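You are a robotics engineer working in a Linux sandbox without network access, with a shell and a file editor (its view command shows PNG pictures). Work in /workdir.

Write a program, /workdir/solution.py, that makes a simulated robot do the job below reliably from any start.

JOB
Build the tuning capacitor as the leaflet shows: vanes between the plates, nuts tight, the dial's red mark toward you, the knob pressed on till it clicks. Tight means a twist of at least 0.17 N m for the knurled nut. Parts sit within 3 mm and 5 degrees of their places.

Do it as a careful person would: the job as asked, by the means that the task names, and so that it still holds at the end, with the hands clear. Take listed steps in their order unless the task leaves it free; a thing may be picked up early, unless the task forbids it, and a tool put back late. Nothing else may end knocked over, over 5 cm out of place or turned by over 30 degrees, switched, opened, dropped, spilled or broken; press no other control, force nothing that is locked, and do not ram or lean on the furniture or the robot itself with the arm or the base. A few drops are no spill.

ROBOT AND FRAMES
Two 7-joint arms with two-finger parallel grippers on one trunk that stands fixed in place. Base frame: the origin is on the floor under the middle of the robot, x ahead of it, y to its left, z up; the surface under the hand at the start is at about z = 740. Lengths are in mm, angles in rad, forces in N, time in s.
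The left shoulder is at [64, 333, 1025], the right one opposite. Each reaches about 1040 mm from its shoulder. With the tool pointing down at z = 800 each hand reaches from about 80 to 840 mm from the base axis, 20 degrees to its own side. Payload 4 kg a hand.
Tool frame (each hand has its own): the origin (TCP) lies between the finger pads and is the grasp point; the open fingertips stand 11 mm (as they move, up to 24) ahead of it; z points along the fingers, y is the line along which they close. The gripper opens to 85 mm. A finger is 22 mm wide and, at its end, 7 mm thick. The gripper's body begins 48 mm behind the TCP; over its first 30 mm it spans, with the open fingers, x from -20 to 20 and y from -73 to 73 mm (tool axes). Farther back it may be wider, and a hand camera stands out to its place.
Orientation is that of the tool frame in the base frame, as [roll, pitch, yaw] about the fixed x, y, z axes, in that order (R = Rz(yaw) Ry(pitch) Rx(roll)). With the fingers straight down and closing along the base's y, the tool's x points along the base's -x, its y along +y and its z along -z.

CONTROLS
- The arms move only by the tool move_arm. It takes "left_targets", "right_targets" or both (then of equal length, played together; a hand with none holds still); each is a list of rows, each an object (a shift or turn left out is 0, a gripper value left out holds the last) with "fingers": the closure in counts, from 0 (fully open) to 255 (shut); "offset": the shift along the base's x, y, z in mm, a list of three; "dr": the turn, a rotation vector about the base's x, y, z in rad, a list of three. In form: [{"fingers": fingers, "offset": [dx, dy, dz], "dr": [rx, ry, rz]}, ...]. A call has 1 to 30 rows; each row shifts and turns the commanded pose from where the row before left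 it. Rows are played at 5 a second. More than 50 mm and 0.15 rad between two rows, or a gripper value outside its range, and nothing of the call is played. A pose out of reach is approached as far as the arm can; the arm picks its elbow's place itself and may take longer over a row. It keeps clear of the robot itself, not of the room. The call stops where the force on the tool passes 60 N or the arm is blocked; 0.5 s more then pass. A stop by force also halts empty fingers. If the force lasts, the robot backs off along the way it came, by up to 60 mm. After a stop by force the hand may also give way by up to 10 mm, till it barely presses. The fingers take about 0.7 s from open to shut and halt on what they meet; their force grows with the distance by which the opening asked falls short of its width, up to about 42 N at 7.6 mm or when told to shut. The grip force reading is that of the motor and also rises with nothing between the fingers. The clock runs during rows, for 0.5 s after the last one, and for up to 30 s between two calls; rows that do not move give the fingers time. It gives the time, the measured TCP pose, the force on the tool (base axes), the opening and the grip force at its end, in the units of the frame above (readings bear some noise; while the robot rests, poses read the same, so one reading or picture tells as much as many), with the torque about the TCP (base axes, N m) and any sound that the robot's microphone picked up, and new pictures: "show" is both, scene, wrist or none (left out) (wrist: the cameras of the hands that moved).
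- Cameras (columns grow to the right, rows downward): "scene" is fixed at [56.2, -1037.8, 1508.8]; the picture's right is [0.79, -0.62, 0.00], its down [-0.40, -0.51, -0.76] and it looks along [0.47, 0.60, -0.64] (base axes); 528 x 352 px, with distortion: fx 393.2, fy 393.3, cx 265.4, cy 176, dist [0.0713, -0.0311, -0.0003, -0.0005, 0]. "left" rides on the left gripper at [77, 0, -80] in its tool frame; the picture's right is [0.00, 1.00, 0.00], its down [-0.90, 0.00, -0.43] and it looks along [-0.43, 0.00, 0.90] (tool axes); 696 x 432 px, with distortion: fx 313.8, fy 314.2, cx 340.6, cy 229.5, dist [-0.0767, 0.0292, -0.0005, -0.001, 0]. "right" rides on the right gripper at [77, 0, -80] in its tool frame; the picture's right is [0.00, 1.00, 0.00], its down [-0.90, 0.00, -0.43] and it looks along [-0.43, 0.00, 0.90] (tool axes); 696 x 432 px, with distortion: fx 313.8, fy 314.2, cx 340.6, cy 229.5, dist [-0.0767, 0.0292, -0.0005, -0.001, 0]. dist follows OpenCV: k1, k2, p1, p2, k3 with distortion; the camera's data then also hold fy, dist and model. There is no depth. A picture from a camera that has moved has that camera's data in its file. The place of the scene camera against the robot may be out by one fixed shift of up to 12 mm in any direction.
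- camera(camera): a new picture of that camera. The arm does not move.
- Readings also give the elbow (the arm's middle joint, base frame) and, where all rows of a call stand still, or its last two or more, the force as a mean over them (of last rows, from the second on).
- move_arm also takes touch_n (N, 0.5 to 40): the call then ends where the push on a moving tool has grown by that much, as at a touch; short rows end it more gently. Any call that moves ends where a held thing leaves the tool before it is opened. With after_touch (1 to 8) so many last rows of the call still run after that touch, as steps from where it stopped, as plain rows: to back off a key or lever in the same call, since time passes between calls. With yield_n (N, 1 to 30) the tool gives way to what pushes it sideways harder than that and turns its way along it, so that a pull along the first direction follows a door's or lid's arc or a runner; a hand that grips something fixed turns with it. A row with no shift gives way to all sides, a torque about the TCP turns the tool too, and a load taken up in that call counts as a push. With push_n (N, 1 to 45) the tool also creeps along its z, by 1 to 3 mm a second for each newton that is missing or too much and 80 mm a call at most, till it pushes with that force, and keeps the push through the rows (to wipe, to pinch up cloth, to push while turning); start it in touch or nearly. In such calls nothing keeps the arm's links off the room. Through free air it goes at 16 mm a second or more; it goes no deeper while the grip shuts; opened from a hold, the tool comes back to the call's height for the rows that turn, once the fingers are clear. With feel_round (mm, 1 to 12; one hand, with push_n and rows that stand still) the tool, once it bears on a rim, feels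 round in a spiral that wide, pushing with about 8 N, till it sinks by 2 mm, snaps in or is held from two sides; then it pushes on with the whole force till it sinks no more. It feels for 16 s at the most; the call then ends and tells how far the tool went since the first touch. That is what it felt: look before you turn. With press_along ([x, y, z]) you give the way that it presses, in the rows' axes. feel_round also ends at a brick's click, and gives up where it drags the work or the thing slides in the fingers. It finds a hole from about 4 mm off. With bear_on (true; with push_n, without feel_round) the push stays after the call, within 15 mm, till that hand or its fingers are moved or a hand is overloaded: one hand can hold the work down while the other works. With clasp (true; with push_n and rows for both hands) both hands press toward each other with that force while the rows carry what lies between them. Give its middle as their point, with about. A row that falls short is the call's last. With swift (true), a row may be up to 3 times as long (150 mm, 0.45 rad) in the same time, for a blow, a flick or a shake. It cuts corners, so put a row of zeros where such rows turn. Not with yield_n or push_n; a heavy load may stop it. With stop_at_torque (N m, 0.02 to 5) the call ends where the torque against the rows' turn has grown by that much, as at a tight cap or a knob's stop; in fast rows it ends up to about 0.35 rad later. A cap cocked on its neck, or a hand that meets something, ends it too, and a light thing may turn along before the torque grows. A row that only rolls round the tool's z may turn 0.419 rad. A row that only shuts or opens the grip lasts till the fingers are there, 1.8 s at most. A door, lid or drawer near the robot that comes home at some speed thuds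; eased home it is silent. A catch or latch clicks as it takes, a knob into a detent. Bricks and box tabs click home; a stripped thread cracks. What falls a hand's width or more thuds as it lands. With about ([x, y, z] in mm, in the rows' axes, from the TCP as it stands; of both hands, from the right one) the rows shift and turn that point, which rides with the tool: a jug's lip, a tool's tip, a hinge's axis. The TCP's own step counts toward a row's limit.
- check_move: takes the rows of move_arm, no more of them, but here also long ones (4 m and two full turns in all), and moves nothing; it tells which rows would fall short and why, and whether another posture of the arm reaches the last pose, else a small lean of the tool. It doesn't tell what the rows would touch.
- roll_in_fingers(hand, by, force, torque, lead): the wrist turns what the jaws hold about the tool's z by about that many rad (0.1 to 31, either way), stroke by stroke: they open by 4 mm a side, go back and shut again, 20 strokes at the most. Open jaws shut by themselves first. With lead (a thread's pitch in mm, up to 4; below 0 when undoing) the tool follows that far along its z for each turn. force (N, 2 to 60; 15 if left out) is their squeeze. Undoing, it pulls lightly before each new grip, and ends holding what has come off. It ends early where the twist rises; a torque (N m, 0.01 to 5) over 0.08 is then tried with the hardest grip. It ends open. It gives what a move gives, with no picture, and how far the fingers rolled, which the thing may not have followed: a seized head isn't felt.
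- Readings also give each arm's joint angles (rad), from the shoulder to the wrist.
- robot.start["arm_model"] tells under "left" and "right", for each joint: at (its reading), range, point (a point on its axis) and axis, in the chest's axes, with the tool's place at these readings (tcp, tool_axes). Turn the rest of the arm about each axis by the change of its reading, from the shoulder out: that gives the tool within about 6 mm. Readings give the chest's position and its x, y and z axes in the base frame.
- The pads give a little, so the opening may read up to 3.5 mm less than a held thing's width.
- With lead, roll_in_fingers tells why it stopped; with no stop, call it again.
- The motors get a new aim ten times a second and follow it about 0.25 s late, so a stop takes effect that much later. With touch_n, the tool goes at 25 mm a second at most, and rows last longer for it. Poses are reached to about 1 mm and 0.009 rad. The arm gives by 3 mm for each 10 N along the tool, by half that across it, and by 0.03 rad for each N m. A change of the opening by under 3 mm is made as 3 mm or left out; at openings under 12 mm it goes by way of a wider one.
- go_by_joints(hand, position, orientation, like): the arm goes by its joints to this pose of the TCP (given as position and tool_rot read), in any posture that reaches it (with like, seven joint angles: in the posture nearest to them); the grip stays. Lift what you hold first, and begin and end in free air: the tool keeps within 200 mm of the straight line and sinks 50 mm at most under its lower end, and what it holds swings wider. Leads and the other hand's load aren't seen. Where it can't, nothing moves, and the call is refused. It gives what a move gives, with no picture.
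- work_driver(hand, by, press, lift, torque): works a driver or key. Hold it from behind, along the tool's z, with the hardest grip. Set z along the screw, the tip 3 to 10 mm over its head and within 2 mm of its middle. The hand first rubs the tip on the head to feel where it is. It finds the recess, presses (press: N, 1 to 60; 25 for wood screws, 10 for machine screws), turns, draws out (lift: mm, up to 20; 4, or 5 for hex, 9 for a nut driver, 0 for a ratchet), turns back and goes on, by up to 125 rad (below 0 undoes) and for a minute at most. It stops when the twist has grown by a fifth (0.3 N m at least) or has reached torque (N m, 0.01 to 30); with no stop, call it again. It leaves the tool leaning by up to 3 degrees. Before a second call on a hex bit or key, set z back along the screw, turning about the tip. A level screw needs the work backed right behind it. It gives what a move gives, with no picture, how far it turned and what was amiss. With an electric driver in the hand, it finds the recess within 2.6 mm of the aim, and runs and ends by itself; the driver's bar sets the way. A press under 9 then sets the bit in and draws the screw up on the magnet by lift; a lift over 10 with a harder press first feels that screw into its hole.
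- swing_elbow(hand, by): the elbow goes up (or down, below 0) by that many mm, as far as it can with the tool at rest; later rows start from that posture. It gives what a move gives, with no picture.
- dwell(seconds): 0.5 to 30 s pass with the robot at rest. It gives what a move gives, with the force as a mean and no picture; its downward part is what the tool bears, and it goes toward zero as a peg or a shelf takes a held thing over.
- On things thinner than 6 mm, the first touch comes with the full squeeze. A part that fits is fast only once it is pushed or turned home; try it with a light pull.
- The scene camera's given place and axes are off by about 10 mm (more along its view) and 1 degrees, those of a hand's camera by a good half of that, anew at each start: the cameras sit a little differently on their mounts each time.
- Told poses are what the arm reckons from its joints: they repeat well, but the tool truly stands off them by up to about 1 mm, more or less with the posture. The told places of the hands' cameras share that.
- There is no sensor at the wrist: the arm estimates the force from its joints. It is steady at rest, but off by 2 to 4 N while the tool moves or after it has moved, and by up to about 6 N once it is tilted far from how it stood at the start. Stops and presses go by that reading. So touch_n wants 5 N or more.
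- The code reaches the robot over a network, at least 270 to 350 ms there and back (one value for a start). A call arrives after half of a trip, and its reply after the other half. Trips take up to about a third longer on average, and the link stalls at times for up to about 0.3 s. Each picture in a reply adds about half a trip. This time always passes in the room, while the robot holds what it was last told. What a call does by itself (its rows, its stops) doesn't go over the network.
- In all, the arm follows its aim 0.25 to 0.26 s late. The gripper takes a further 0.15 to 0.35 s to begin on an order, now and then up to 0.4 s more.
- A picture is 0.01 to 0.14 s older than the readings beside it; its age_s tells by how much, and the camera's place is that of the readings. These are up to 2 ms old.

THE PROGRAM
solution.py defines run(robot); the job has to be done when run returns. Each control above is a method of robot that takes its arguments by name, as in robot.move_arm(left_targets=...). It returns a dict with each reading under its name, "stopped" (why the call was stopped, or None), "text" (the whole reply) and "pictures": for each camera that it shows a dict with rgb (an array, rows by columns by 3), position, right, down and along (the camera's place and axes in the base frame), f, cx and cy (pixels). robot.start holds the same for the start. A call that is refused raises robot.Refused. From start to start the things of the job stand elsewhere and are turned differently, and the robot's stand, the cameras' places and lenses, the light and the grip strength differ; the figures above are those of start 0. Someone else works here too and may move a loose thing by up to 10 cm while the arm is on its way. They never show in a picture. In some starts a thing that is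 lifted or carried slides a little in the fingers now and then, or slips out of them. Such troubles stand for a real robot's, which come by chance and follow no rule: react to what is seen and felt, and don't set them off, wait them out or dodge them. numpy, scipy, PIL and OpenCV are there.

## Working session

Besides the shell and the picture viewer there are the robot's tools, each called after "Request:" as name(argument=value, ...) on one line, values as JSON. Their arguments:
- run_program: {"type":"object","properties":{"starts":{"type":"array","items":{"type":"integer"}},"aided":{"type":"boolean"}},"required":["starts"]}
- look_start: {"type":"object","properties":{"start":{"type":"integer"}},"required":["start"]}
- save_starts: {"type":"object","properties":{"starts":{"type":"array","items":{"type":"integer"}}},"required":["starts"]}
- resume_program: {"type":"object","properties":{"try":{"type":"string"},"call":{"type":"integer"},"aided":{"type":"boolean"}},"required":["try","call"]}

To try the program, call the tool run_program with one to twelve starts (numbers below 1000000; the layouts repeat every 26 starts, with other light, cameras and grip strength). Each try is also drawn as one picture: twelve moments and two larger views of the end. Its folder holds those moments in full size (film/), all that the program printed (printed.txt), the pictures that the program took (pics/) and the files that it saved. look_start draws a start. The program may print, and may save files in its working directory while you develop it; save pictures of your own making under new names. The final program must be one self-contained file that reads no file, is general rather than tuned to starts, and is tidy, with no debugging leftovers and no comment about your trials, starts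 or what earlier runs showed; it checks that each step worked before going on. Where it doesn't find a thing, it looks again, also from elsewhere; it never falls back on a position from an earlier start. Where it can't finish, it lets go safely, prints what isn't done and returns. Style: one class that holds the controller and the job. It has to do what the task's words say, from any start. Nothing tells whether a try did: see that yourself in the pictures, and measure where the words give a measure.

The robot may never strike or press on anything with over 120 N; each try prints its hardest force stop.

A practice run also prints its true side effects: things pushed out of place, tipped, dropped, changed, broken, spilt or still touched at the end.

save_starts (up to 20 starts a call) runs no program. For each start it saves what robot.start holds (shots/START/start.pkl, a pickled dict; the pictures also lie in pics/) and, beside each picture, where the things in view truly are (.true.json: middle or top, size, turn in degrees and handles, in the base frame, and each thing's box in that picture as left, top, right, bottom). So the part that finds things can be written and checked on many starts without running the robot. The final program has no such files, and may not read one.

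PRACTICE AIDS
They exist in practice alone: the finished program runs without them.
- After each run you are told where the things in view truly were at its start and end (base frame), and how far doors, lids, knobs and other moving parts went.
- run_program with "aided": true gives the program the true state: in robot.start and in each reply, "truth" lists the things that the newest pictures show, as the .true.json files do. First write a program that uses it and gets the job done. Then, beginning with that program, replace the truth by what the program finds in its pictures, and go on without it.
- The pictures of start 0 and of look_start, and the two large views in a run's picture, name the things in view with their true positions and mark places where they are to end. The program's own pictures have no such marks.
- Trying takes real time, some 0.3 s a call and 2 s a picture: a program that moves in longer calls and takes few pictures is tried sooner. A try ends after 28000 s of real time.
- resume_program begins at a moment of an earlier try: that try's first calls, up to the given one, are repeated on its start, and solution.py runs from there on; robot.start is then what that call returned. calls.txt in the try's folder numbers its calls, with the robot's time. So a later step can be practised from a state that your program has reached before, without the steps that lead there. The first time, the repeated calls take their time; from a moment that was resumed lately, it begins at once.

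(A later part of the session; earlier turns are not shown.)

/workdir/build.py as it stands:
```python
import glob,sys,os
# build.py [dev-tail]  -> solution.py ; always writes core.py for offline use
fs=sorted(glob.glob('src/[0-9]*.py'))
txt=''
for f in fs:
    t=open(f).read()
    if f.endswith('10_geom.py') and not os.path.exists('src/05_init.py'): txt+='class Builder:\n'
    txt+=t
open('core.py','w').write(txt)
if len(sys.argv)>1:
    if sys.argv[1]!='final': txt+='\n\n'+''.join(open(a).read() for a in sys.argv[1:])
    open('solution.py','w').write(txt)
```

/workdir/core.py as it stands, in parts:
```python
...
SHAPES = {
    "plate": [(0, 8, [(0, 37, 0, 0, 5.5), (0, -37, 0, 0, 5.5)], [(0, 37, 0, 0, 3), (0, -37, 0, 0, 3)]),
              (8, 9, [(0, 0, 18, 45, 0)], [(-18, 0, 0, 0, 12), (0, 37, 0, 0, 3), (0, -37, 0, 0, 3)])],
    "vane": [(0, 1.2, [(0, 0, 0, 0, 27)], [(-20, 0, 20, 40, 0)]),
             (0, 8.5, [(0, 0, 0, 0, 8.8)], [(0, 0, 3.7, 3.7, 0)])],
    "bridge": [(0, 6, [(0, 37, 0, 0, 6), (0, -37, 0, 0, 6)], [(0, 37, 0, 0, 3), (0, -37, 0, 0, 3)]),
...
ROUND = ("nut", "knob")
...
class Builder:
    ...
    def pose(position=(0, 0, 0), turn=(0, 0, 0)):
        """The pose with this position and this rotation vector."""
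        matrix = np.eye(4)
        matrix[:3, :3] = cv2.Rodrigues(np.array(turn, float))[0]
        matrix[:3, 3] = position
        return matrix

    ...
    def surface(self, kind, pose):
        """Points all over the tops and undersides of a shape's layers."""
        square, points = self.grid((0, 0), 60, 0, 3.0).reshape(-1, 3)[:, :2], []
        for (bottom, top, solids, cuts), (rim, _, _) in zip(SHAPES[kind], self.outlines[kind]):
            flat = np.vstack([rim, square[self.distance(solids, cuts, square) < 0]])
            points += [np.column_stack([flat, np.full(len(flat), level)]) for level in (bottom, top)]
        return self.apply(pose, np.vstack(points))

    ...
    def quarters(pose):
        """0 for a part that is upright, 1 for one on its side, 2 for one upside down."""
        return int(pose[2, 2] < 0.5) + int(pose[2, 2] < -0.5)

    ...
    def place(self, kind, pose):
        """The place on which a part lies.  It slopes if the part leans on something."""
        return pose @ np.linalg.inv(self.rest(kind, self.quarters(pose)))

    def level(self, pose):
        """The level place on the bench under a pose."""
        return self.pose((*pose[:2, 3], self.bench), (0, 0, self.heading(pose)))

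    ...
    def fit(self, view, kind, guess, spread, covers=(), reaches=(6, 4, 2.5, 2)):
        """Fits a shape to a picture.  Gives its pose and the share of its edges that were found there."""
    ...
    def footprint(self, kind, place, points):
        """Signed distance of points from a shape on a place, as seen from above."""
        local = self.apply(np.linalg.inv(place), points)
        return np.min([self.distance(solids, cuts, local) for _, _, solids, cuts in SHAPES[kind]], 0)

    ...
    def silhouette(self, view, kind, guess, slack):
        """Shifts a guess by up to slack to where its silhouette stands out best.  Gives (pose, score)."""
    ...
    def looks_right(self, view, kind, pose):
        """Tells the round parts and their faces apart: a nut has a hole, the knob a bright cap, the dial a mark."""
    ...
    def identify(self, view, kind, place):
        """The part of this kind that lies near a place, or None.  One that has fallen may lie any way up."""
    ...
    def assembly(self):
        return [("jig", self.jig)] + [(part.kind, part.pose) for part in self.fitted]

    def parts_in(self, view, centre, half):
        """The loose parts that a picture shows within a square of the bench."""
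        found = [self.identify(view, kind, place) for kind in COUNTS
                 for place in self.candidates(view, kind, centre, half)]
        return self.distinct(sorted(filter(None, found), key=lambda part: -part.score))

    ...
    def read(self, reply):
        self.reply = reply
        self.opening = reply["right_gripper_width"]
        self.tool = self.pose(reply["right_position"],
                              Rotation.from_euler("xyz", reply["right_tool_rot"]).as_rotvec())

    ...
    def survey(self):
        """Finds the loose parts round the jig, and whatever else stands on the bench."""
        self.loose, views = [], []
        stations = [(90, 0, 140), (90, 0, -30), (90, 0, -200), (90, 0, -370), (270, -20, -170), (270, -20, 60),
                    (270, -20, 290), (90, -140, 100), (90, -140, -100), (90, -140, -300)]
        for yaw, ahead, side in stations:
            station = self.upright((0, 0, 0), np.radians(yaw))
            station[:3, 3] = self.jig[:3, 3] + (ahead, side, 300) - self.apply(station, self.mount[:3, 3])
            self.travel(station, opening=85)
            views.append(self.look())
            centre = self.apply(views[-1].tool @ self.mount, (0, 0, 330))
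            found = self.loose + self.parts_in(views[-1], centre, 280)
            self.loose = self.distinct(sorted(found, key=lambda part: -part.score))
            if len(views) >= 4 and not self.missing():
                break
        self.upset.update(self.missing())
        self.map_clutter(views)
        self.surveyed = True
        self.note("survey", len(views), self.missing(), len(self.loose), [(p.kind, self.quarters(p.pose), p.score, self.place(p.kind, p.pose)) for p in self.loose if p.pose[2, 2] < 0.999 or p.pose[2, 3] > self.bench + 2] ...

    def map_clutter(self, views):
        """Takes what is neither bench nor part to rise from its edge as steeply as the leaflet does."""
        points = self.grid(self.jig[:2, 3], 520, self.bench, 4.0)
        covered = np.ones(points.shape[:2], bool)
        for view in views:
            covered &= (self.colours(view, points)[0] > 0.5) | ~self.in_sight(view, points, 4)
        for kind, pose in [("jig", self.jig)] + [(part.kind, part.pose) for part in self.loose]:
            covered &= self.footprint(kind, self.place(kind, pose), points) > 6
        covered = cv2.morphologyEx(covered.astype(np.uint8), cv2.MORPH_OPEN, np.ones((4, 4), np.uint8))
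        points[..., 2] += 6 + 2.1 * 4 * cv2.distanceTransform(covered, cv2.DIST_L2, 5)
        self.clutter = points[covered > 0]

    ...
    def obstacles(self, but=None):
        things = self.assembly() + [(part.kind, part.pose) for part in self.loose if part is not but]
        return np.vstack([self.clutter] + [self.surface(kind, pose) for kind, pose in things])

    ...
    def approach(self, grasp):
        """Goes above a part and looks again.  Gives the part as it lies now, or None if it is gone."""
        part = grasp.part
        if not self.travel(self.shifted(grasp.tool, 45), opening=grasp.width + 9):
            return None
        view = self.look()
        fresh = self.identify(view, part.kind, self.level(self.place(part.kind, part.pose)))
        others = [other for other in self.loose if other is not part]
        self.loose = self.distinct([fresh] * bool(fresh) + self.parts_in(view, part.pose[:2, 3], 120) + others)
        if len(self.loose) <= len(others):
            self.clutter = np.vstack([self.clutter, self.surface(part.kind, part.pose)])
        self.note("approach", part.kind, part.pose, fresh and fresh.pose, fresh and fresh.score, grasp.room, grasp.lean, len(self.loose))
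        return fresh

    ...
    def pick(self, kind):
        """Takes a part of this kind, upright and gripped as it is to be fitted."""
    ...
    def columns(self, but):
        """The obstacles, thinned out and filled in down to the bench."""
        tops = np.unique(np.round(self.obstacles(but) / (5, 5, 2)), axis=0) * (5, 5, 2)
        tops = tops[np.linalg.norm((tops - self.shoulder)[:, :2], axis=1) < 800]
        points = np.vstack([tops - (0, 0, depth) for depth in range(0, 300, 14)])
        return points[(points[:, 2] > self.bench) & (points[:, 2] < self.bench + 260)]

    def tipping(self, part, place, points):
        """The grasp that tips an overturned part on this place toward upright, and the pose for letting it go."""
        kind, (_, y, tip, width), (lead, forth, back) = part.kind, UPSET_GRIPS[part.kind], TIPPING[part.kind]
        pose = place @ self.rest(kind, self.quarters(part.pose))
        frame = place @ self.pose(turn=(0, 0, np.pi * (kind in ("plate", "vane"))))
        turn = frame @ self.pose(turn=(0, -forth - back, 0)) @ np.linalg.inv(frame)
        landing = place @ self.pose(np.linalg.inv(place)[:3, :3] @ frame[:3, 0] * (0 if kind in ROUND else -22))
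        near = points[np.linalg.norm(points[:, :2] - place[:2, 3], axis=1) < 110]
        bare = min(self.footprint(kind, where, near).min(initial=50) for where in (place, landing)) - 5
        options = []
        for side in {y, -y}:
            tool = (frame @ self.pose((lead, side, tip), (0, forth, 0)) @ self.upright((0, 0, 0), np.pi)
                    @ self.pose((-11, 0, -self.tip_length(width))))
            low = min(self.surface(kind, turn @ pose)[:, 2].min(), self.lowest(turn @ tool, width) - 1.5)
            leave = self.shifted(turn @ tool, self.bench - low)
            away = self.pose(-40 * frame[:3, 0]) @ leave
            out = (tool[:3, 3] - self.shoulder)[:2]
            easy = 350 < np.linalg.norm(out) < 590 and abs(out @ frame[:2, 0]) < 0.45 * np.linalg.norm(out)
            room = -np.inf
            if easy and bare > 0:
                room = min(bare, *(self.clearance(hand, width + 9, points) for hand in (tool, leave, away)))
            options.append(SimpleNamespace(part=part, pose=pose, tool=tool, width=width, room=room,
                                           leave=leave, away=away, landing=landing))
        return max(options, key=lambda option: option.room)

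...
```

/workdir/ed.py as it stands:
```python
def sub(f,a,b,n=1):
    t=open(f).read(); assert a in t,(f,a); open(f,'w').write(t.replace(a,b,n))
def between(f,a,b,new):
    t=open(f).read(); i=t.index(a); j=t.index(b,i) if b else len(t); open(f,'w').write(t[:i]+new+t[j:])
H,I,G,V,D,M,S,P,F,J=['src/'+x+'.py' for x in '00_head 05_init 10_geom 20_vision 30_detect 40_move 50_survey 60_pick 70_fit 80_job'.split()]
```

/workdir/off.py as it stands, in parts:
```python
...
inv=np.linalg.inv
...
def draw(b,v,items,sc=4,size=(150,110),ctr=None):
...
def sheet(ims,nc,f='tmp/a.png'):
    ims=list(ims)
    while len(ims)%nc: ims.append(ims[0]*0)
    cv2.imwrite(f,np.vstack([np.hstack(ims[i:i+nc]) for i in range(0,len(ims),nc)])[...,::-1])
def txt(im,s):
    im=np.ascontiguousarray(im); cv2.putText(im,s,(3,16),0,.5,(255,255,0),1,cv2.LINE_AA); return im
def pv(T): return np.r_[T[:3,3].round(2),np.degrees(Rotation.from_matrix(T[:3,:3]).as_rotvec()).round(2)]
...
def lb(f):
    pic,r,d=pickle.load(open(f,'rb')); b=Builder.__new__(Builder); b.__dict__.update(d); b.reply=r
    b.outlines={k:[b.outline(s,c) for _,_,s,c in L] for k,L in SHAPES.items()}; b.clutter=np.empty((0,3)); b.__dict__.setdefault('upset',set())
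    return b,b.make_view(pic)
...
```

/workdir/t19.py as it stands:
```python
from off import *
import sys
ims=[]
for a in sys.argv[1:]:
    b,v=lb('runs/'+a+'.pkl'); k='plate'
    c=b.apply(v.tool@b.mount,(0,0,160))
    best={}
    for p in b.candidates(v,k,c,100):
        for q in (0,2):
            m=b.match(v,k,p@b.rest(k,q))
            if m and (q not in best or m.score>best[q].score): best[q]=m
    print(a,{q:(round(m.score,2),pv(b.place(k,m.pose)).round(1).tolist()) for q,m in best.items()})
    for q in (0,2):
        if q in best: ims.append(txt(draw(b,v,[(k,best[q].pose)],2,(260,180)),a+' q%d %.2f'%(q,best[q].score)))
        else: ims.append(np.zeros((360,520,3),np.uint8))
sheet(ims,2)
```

View /workdir/tmp/a.png

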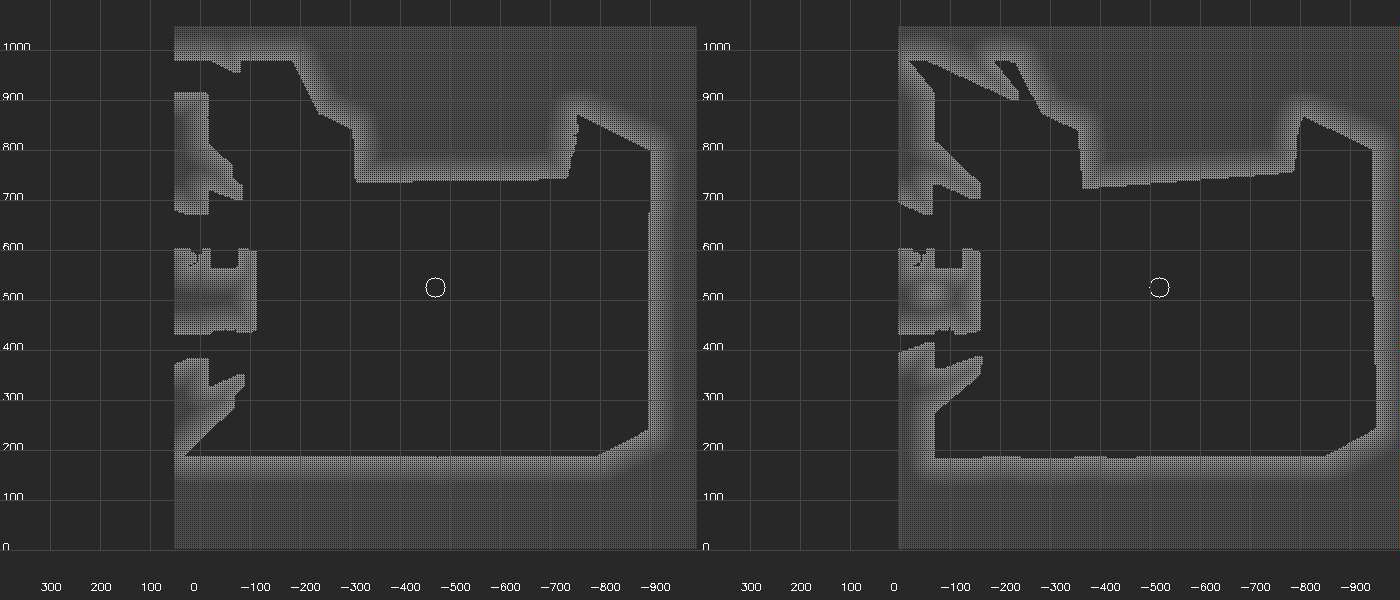

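```bash
cd /workdir && cat > tmp/e1.py <<'E'
from ed import *
sub(H,'"plate": [(0, 8, [(0, 37, 0, 0, 5.5), (0, -37, 0, 0, 5.5)]','"plate": [(0, 8, [(0, 37, 0, 0, 6.9), (0, -37, 0, 0, 6.9)]')
sub(P,'''        landing = place @ self.pose(np.linalg.inv(place)[:3, :3] @ frame[:3, 0] * (0 if kind in ROUND else -22))
''','''        landing = place if kind in ROUND else self.pose(-18 * frame[:3, 0]) @ place @ self.pose(turn=(0, 0, np.pi))
''')
between(P,'        fresh = self.identify(view','        if len(self.loose) <= len(others)','''        found = [self.identify(view, part.kind, self.level(self.place(part.kind, part.pose)))]
        found = self.distinct(filter(None, found + self.parts_in(view, part.pose[:2, 3], 120)))
        fresh = next((other for other in found if other.kind == part.kind
                      and np.linalg.norm((other.pose - part.pose)[:2, 3]) < 25), None)
        others = [other for other in self.loose if other is not part]
        self.loose = found + [other for other in others if self.apart(other, found)]
''')
between(D,'        return self.distinct(sorted(filter(None, found)',None,'''        return self.distinct(filter(None, found))

    def apart(self, part, others):
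        points = self.surface(part.kind, part.pose)
        return all(self.footprint(other.kind, self.place(other.kind, other.pose), points).min() > -4 for other in others)

    def distinct(self, parts):
        """Keeps the best of the finds that overlap."""
        kept = []
        for part in sorted(parts, key=lambda part: -part.score):
            if self.apart(part, kept):
                kept.append(part)
        return kept
''')
sub(S,'''            found = self.loose + self.parts_in(views[-1], centre, 280)
            self.loose = self.distinct(sorted(found, key=lambda part: -part.score))
''','''            self.loose = self.distinct(self.loose + self.parts_in(views[-1], centre, 280))
''')
sub(S,'''        points[..., 2] += 6''','''        covered = cv2.morphologyEx(covered, cv2.MORPH_CLOSE, np.ones((15, 15), np.uint8))
        points[..., 2] += 6''')
sub(P,'''        """The obstacles, thinned out and filled in down to the bench."""
        tops = np.unique(np.round(self.obstacles(but) / (5, 5, 2)), axis=0) * (5, 5, 2)
''','''        """The obstacles, thinned out and filled in down to the bench, with the clutter taken to be tall."""
        tops = np.vstack([self.obstacles(but), self.clutter + (0, 0, 80)])
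        tops = np.unique(np.round(tops / (5, 5, 2)), axis=0) * (5, 5, 2)
''')
E
python3 tmp/e1.py; python3 build.py; python3 t19.py 023_start17/v295; python3 - <<'E'
import glob,re,pickle,numpy as np
for f in sorted(glob.glob('/workdir/runs/0[12]*/log.txt')):
    L=open(f).read().split('\n'); jig=None; pick=None
    for i,l in enumerate(L):
        if 'calibrated' in l:
            jig=[float(x) for x in re.findall(r'\[([-\d\. ]+)\]',l)[1].split()][:2]
        if ' approach ' in l: pick=[float(x) for x in re.findall(r'\[([-\d\. ]+)\]',l)[0].split()][:2]; kind=l.split()[3]; t0=l.split()[1]
        if ' take ' in l: tt=l.split()[1]
        if 'left the tool' in l and jig:
            at=[float(x) for x in re.findall(r'\[([-\d\. ]+)\]',l)[-1].split()]
            print(f.split('/')[-2],kind,'row',re.findall(r'row (\d+)',l),'t',tt,l.split()[1],'from pick %.0f'%np.hypot(at[0]-pick[0],at[1]-pick[1]),'from jig %.0f'%np.hypot(at[0]-jig[0],at[1]-jig[1]),'z',at[2])
E
```

```text
023_start17/v295 {2: (1.93, [376.4, -588.7, 739.6, 0.0, 0.0, 65.7])}
018_start3 plate row ['5'] t t339] t342] from pick 27 from jig 248 z 153.35
018_start3 bridge row ['6'] t t477] t481] from pick 23 from jig 141 z 152.25
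018_start7 plate row ['8'] t t418] t422] from pick 144 from jig 135 z 151.95
020_start10 vane row ['3'] t t373] t376] from pick 1 from jig 244 z 144.94
020_start10 plate row ['8'] t t443] t447] from pick 138 from jig 128 z 152.54
020_start13 plate row ['1'] t t212] t217] from pick 157 from jig 33 z 123.0
020_start4 nut row ['3'] t t530] t532] from pick 1 from jig 223 z 52.4
023_start10 plate row ['4'] t t988] t991] from pick 9 from jig 145 z 152.73
023_start13 vane row ['3'] t t459] t462] from pick 10 from jig 209 z 131.86
023_start15 plate row ['8'] t t654] t658] from pick 72 from jig 209 z 152.12
023_start15 knob row ['13'] t t1846] t1851] from pick 54 from jig 167 z 151.82
023_start8 vane row ['6'] t t338] t342] from pick 76 from jig 144 z 152.0
023_start8 bridge row ['9'] t t733] t739] from pick 38 from jig 164 z 152.3
023_start8 knob row ['20'] t t1599] t1605] from pick 108 from jig 120 z 152.5
```

View /workdir/tmp/a.png

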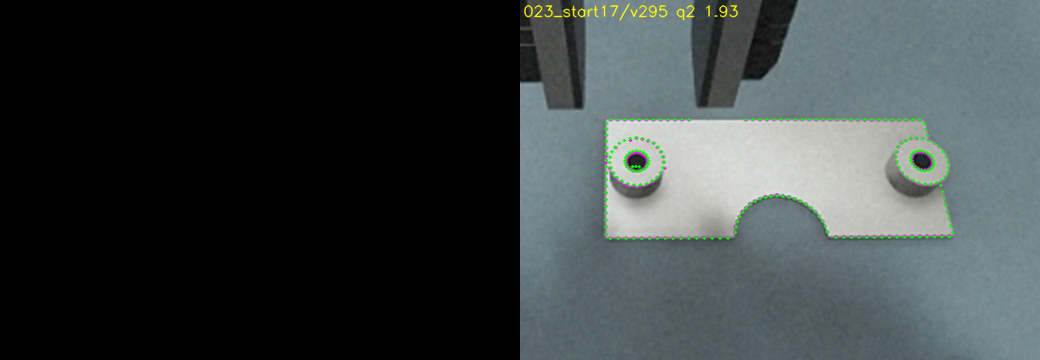

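```bash
cd /workdir && python3 lg.py 020_start13 | grep -v 'lowered\|TOUCH' | cut -c1-170 | head -12; for s in 8 10 13 19; do python3 lg.py 023_start$s | grep -v 'lowered\|TOUCH\|tipping place\|set down\|in hand knob\|pressed\|snap' | cut -c1-170 | head -48; done
```

```text
===== 020_start13
 [26 t61] survey 4 () 16
 4 plate [112 t217]    > stopped in row 1: the held thing left the tool () F (-0.3 0.8 1.6) w 6.5 at [593 -442.3 123]
 4 plate [112 t217] in hand plate 0.2 [1.3 0.5 -0.5 -0.8 0.2 0.5]
 4 plate [112 t217]   slid plate 0.3 [0.8 -5 -5.2 -1.3 0.5 0]
 4 plate [112 t217] FAILED Traceback (most recent call last):
 4 plate RuntimeError: the plate would not go on
 4 plate 
===== 023_start8
 4 plate [112 t218] approach plate [515.3 -389 739.6 0 0 10.9] None None 29.9 0 12
 4 plate [126 t241] aligned [1 0 0.4 0 0.2 0.2]
 7 vane [183 t342]    > stopped in row 6: the held thing left the tool (heard: thud) F (0.3 -2 -2.7) w 0 at [549.1 -660.9 152]
 7 vane [183 t342] LOST the part slipped out of the fingers
 7 vane [191 t364] survey 4 () 9 ()
 8 plate [224 t425] in hand plate 0.7 [0.1 0.6 -2.1 3.4 -1.3 -0.2]
 8 plate [257 t523] FLIPPED vane
 9 vane [265 t543] survey 4 () 7 ()
 10 plate [331 t683] FLIPPED bridge
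 11 bridge [339 t708] survey 4 () 5 ()
 11 bridge [341 t718] approach bridge [431.3 -553.5 739.8 0 0 140.2] [428.9 -550.8 750.9 61.5 169.1 0] 1.7 41.4 0 5
 11 bridge [341 t718] tip over bridge 2 [428.9 -550.8 739.9 0 0 140] -inf
 11 bridge [343 t725] tip over bridge 2 [429 -550.8 740.1 0 0 140] -inf
 11 bridge [349 t739]    > stopped in row 9: the held thing left the tool (heard: thud) F (-0.4 -0.2 -1.2) w 0 at [426.6 -588.5 152.3]
 11 bridge [349 t739] LOST the part slipped out of the fingers
 11 bridge [357 t761] survey 4 () 5 ()
 11 bridge [359 t772] approach bridge [440.1 -531.3 739.8 0 0 168.8] [437.9 -528 751 17.6 179.1 0] 1.6 30.8 0 5
 11 bridge [359 t772] tip over bridge 2 [437.9 -528 740 0 0 168.7] -inf
 11 bridge [361 t780] tip over bridge 2 [437.9 -527.7 740.1 0 0 168.8] -inf
 11 bridge [372 t806] tip over bridge 2 [454.8 -520.1 740.1 0 0 -130.5] 13.9
 11 bridge [381 t833] tipped [0 -0.3 -1 -0.1 0.3 -0] (0.5 1.4 0.8 1.2 0 1.4 -2.2) (426.9 -130 1075.8)
 11 bridge [386 t847] approach bridge [469.1 -503.3 739.9 0 0 -130.5] None None 19.7 0 5
 12 nut [461 t1200] FLIPPED nut
 13 nut [469 t1225] survey 4 () 3 ()
 14 dial [509 t1508] in hand dial 0.6 [-0.7 0.5 0 -0.2 0 0.2]
 14 dial [516 t1520] in hand dial 0.6 [0 0 0 -0.1 0 0.4]
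 14 dial [530 t1546]    >  (heard: thud) F (1.5 0.6 -1.6) w 85.3 at [575.4 -739.9 110.6]
 14 dial [531 t1548] FLIPPED knob
 15 knob [539 t1575] survey 4 () 1 ()
 15 knob [547 t1605]    > stopped in row 20: the held thing left the tool (heard: thud) F (0.1 0.1 -0.9) w 0 at [567.7 -639.5 152.5]
 15 knob [547 t1605] LOST the part slipped out of the fingers
 15 knob [555 t1637] survey 4 () 1 ((knob 2 1.7 [544.6 -592.4 739.8 0 0 0]))
 15 knob [557 t1650] tip over knob 2 [543.8 -593.3 739.8 0 0 0] -inf
 15 knob [568 t1686] tip over knob 2 [455.3 -549 739.8 0 0 76.2] 13.9
 15 knob [576 t1708] tipped [0.6 -0.1 -0.7 0 0 0.2] (-1.1 1.1 -0.3 1.3 -0.2 1.2 2.3) (212 -671.9 1217.0)
 15 knob [580 t1716] approach knob [453 -558.6 753.9 -59.1 75.2 59.1] [452.7 -568.4 753.7 -58.8 75.3 58.8] 1.3 21.5 0 1
 15 knob [580 t1716] tip over knob 1 [455 -558.9 739.7 0 0 76] 11.4
 15 knob [588 t1740] tipped [0.6 0.1 0 0 0 0] (-1.2 1.1 -0.5 1.3 -0.1 1.2 2.2) (182.1 -694.8 1193.9)
 15 knob [592 t1750] approach knob [455 -558.9 739.9 0 0 76] [452.4 -572 740.1 0 0 76] 1.6 30.8 0 1
===== 023_start10
 0 plate [31 t77] take plate None 45.2 [-0.3 0.7 -5.6 -0.4 0 0.3]
 0 plate [35 t83] approach plate [585.7 -341.8 739.8 0 0 5.1] None None 7.9 0 15
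 0 plate [47 t103] in hand plate 0.8 [0 -0.3 -1.4 -2.6 -0.5 0.1]
 2 plate [86 t174] in hand plate 0.7 [-1.5 -0.1 -0.3 0.6 2 -0.6]
 9 vane [247 t447] approach plate [615.3 -349.8 739.7 0 0 6.3] [615 -349.7 739.3 0 0 6.4] 1.9 -2.8 0 6
 9 vane [269 t525] FLIPPED plate
 10 plate [278 t551] survey 4 () 6 ((plate 2 1.8 [381.4 -566.2 739.8 0 0 162.8]))
 10 plate [280 t560] tip over plate 2 [382.2 -567.8 739.6 0 0 162.7] -inf
 10 plate [291 t614] tip over plate 2 [394.4 -529.1 739.6 0 0 74.7] 7.9
 10 plate [299 t632] tipped [0 0 0 -0.1 -0.1 0] (0.5 1.1 0.4 2 0.6 0.8 -2.7) (383.1 -124.9 1201.0)
 10 plate [304 t646] approach plate [400.2 -507.9 739.8 0 0 74.7] [397.4 -514.3 739.5 0 0 77.4] 1.6 29.1 0 6
 10 plate [311 t661] in hand plate 0.6 [-0.4 0.6 -2.5 4.6 1.8 0]
 10 plate [326 t695] in hand plate 0.3 [-0.4 -0.6 1.2 -4.3 0.1 -0.5]
 10 plate [326 t695] PUT BACK plate
 10 plate [343 t727] in hand plate 0.6 [0 0 0 0 -0.6 -0.1]
 10 plate [355 t757] in hand plate 0.6 [-0.1 -0.5 3.1 -5.7 0.6 -0.2]
 10 plate [365 t785] PUT BACK plate
 10 plate [394 t847] in hand plate 0.6 [0 -0.2 3.2 -6.2 0.3 -0]
 10 plate [404 t875] PUT BACK plate
 10 plate [423 t910] aligned [0 -1.1 -1.7 0.1 0.4 -0]
 10 plate [433 t937] in hand plate 0.6 [-0.1 -0.2 2.9 -5.7 0 -0]
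 10 plate [443 t966] PUT BACK plate
 10 plate [456 t991]    > stopped in row 4: the held thing left the tool () F (-0.3 0.9 1.2) w 0 at [627.3 -333.6 152.7]
 10 plate [456 t991] LOST the part slipped out of the fingers
 10 plate [464 t1012] survey 4 () 6 ()
 10 plate [473 t1037] in hand plate 0.8 [0 0.7 -3 5 0.4 0.2]
 11 bridge [516 t1109] FLIPPED nut
 12 nut [524 t1132] survey 4 () 4 ((nut 2 1.8 [472.5 -693.6 739.8 0 0 0]))
 13 nut [559 t1419] tip over nut 2 [473.3 -694.6 739.9 0 0 0] 16.4
 13 nut [567 t1438] tipped [0.8 -0.4 0.9 0.2 0.2 0] (0 1.3 0.8 0.9 -0.1 1.4 -1.9) (471.1 -354.9 1111.9)
 13 nut [572 t1452] approach nut [482.2 -688.6 751.8 108 32.8 -108] [486.1 -686 751.9 108.3 32.3 -108.3] 1.5 50 0 3
 13 nut [572 t1452] tip over nut 1 [477.2 -691.9 739.9 0 0 -146.7] 11.6
 13 nut [581 t1478] tipped [0.4 0.5 -0.6 -0.1 0.1 -0] (0 1.3 0.8 0.9 -0.1 1.4 -2.0) (471 -361 1110.9)
 13 nut [585 t1486] approach nut [477.2 -691.9 739.8 0 0 -146.7] [487.4 -674.6 751.9 68.8 69.5 -68.8] 1.4 50 0 3
 13 nut [585 t1486] tip over nut 1 [487.5 -685.3 739.9 0 0 -89.3] -inf
 13 nut [588 t1498] approach nut [487.4 -674.6 751.9 68.8 69.5 -68.8] [487.9 -684 739.9 0 0 -89.3] 1.7 50 0 3
 13 nut [644 t1810] FLIPPED dial
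 14 dial [653 t1838] survey 4 () 2 ((dial 2 1.9 [438.3 -636.5 739.9 0 0 0]))
 14 dial [655 t1849] tip over dial 2 [438.7 -637.6 740.3 0 0 0] -21.7
 14 dial [667 t1889] tip over dial 2 [393.6 -589.9 740.2 0 0 -112.4] 16.2
 14 dial [675 t1909] tipped [0.4 -0.3 -0.3 -0.1 -0.2 -0] (0.6 1.4 0.9 1.7 0 0.8 -2.0) (394 -77 1066.9)
 14 dial [680 t1923] approach dial [402 -569.5 739.8 0 0 -112.6] [407.3 -568.5 739.7 0 0 -38.9] 1.9 50 0 2
 14 dial [722 t2009] FLIPPED knob
 15 knob [730 t2040] survey 4 () 1 ((knob 2 1.9 [645.2 -717.3 739.8 0 0 0]))
 15 knob [732 t2049] tip over knob 2 [645.4 -717.6 739.8 0 0 0] -inf
 15 knob [744 t2086] tip over knob 2 [424.6 -678.4 739.8 0 0 -118.5] 13.1
 15 knob [752 t2106] tipped [0.1 -0.5 -0.6 0.2 0.1 0.1] (0.3 1.2 1 1.7 -0.2 0.7 -1.5) (441.9 -215.9 1159.0)
===== 023_start13
 8 plate [235 t462]    > stopped in row 3: the held thing left the tool () F (0.2 0.6 -2.0) w 0 at [453.8 -299.2 131.8]
 8 plate [235 t462] FLIPPED vane
 9 vane [243 t483] survey 4 () 7 ()
 10 plate [309 t613] FLIPPED bridge
 11 bridge [317 t638] survey 4 () 5 ()
 11 bridge [319 t649] approach bridge [435.1 -503.5 739.4 0 0 147.3] [433 -501.4 750.9 50.7 172.7 0] 1.6 32.7 0 5
 11 bridge [319 t649] tip over bridge 2 [433 -501.4 739.9 0 0 147.2] -inf
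 11 bridge [321 t657] tip over bridge 2 [432.8 -501.6 739.8 0 0 147.2] -inf
 11 bridge [332 t687] tip over bridge 2 [424 -558.7 739.8 0 0 -121.5] 20.4
 11 bridge [341 t712] tipped [0.1 -0.1 0.8 0.2 0 0.1] (0.5 1.3 0.7 1.5 0.2 1.1 -2.3) (413.1 -120 1114.9)
 11 bridge [346 t726] approach bridge [435.5 -539.9 739.5 0 0 -121.5] None None 43.2 0 5
 12 nut [410 t1054] FLIPPED nut
 13 nut [418 t1077] survey 4 () 3 ()
 14 dial [483 t1426] PUT BACK dial
 14 dial [521 t1510] FLIPPED knob
 15 knob [531 t1551] survey 5 () 1 ((knob 2 1.8 [615.6 -761.6 739.5 0 0 0]))
 15 knob [534 t1565] approach knob [615.6 -761.6 758 180 0 0] None None 50 0 0
 15 knob [544 t1610] survey 5 () 1 ((knob 2 1.7 [615.5 -761.9 739.5 0 0 0]))
 15 knob [547 t1623] approach knob [615.5 -761.9 758 180 0 0] None None 50 0 0
 15 knob [557 t1669] survey 5 () 1 ((knob 2 1.8 [615.4 -761.7 739.5 0 0 0]))
 15 knob [560 t1683] approach knob [615.4 -761.7 758 180 0 0] None None 50 0 0
 15 knob [570 t1727] survey 5 () 1 ((knob 2 1.7 [615.7 -761.3 739.5 0 0 0]))
 15 knob [573 t1741] tip over knob 2 [615.2 -761.7 739.4 0 0 0] -inf
 15 knob [584 t1770] approach knob [454.6 -709.2 758 70.8 -165.4 -0] [451.1 -706.1 758 70.8 -165.4 -0] 1.8 50 0 1
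 15 knob [584 t1770] tip over knob 2 [451.1 -706.1 739.5 0 0 -133.6] 15.2
 15 knob [593 t1795] tipped [0 0.1 -0.4 0.3 0.1 0.1] (0 1.2 0.8 1.3 0 1 -1.8) (460 -311.9 1155.0)
 15 knob [598 t1808] approach knob [457.9 -699 753.5 99.9 42.7 -99.9] [464.3 -690 753.4 100.1 42.5 -100.1] 1.6 50 0 1
 15 knob [598 t1808] tip over knob 1 [457.5 -697.1 739.4 0 0 -134] 6.8
 15 knob [607 t1836] tipped [0.1 -0.1 -1 -0.1 0.2 0] (0 1.2 0.8 1.2 -0.1 1.1 -1.8) (461.9 -309 1146.8)
 15 knob [611 t1845] approach knob [457.5 -697.1 739.5 0 0 -134] [468 -685.2 739.7 0 0 -134] 1.6 50 0 1
===== 023_start19
 8 plate [239 t472] FLIPPED vane
 9 vane [248 t498] survey 4 () 7 ()
 10 plate [315 t629] FLIPPED bridge
 11 bridge [323 t654] survey 4 () 5 ()
 11 bridge [325 t663] approach bridge [433.8 -505.3 739.5 0 0 145.5] [431.3 -502.8 750.5 53.5 171.8 0] 1.6 33.8 0 5
 11 bridge [325 t663] tip over bridge 2 [431.3 -502.8 739.5 0 0 145.4] -inf
 11 bridge [327 t671] tip over bridge 2 [431 -503.7 739.5 0 0 145.3] -inf
 11 bridge [338 t702] tip over bridge 2 [424.8 -562.2 739.7 0 0 -121.3] 18.8
 11 bridge [347 t726] tipped [0.2 0 0 0.1 -0.1 -0.2] (0.5 1.3 0.7 1.5 0.2 1.1 -2.3) (415.1 -124 1118.0)
 11 bridge [352 t741] approach bridge [436.3 -543.4 739.5 0 0 -121.3] None None 37.8 0 5
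 12 nut [387 t806] aligned [0.2 0.9 0.3 0 -0.4 -0]
 12 nut [419 t1115] FLIPPED nut
 13 nut [427 t1138] survey 4 () 3 ((nut 2 1.7 [521.7 -803.8 739.5 0 0 0]))
 13 nut [429 t1149] tip over nut 2 [521.3 -804.4 739.5 0 0 0] -inf
 13 nut [431 t1157] tip over nut 2 [522.4 -803.9 739.6 0 0 0] -inf
 13 nut [433 t1166] tip over nut 2 [521.4 -804.2 739.6 0 0 0] -inf
 13 nut [444 t1194] tip over nut 2 [456.2 -681 739.6 0 0 -146.3] 14.1
 13 nut [453 t1217] tipped [-0.1 -0.5 0.2 0 0 -0] (0 1.3 0.8 1 -0.1 1.3 -2.0) (466 -347.9 1134.0)
 13 nut [458 t1231] approach nut [465.1 -675 751.5 108.1 32.7 -108.1] [471.5 -672.4 751.6 108.6 31.9 -108.6] 1.6 50 0 3
 13 nut [458 t1231] tip over nut 1 [462.5 -678.2 739.6 0 0 -147.1] 18.3
 13 nut [467 t1256] tipped [0.4 0.3 0.8 -0.2 -0.1 0] (0 1.3 0.7 1 -0.1 1.3 -2.0) (467.1 -352.9 1131.1)
 13 nut [471 t1266] approach nut [462.5 -678.2 739.5 0 0 -147.1] [472.7 -661.7 751.5 72.5 67.1 -72.5] 1.4 50 0 3
 13 nut [471 t1266] tip over nut 1 [471.9 -672.4 739.5 0 0 -94.4] -inf
 13 nut [474 t1277] approach nut [472.7 -661.7 751.5 72.5 67.1 -72.5] [473.3 -670.8 739.6 0 0 -94.4] 1.7 50 0 3
 14 dial [530 t1620] in hand dial 0.5 [-0.2 -0.1 0 0.1 0 0.8]
 14 dial [545 t1650] FLIPPED knob
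 15 knob [553 t1679] survey 4 () 1 ((knob 2 1.8 [623.6 -646 739.5 0 0 0]))
 15 knob [555 t1688] tip over knob 2 [622.8 -646.2 739.4 0 0 0] -inf
 15 knob [566 t1719] tip over knob 2 [454.9 -588.8 739.4 0 0 71.9] 15.9
 15 knob [574 t1739] tipped [0.8 0.4 0 0 0 0.1] (-1.4 1.3 -0.9 1.2 0.2 1.2 1.9) (120.1 -729.9 1141.9)
 15 knob [578 t1747] approach knob [451.9 -598.2 753.5 -55.9 76.8 55.9] [450.8 -608.4 753.4 -55.4 77 55.4] 1.4 50 0 1
 15 knob [578 t1747] tip over knob 1 [453.9 -599.1 739.4 0 0 71.5] 16.6
 15 knob [586 t1768] tipped [0.2 -0.1 -0.6 0 0.1 -0.1] (-1.4 1.3 -0.9 1.2 0.2 1.2 1.9) (110 -736.2 1124.0)
 15 knob [590 t1777] approach knob [453.9 -599.1 739.5 0 0 71.5] [449.8 -612.8 739.7 0 0 71.5] 1.7 50 0 1
```

```bash
cd /workdir && cat > t21.py <<'E'
from off import *
import sys
ims=[]
for a in sys.argv[1:]:
    f,k=a.split(':'); b,v=lb('runs/'+f+'.pkl'); b.upset={k}
    part=min([p for p in b.loose if p.kind==k],key=lambda p:np.linalg.norm((p.pose-v.tool)[:2,3]))
    q=b.quarters(part.pose)
    g,sc=b.silhouette(v,k,part.pose,10)
    pose,qual=b.fit(v,k,g,(4,4,.3,0,0,.25*(q==1)),b.assembly())
    rings=[b.rings(v,v.light,pose,0 if q else SHAPES[k][-1][1],r).compressed() for r in ((.5,1.2),(4.5,6),(13,14))]
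    print(f,q,'sil %.2f q %.2f sil2 %.2f'%(sc,qual,b.silhouette(v,k,pose,0)[1]),b.looks_right(v,k,pose),[round(float(np.percentile(r,s)),2) if len(r) else None for r,s in zip(rings,(50,50,25))],pv(b.place(k,pose)))
    ims.append(txt(draw(b,v,[(k,pose)],3,(130,110)),f))
sheet(ims,3)
E
python3 t21.py 023_start13/v534:knob 023_start13/v547:knob 023_start13/v573:knob 023_start15/v568:knob 023_start15/v591:knob 023_start8/v580:knob
```

```text
023_start13/v534 2 sil 0.98 q 0.86 sil2 0.98 False [-2.81, -0.68, -1.14] [ 615.45 -761.93  739.48    0.      0.      0.  ]
023_start13/v547 2 sil 0.98 q 0.87 sil2 0.98 False [-2.83, -0.66, -1.0] [ 615.59 -761.88  739.51    0.      0.      0.  ]
023_start13/v573 2 sil 0.98 q 0.89 sil2 0.98 True [-2.76, -0.66, -0.95] [ 615.22 -761.72  739.45    0.      0.      0.  ]
023_start15/v568 2 sil 0.98 q 0.90 sil2 0.97 False [-2.48, -0.71, -1.05] [ 496.81 -680.59  739.72    0.      0.     36.44]
023_start15/v591 1 sil 0.70 q 0.64 sil2 0.67 True [-1.05, -1.0, -1.48] [ 488.85 -687.87  739.78    0.     -0.     36.51]
023_start8/v580 1 sil 0.64 q 0.72 sil2 0.64 True [-0.93, -1.08, -1.47] [ 455.08 -558.94  739.72    0.      0.     76.02]
```

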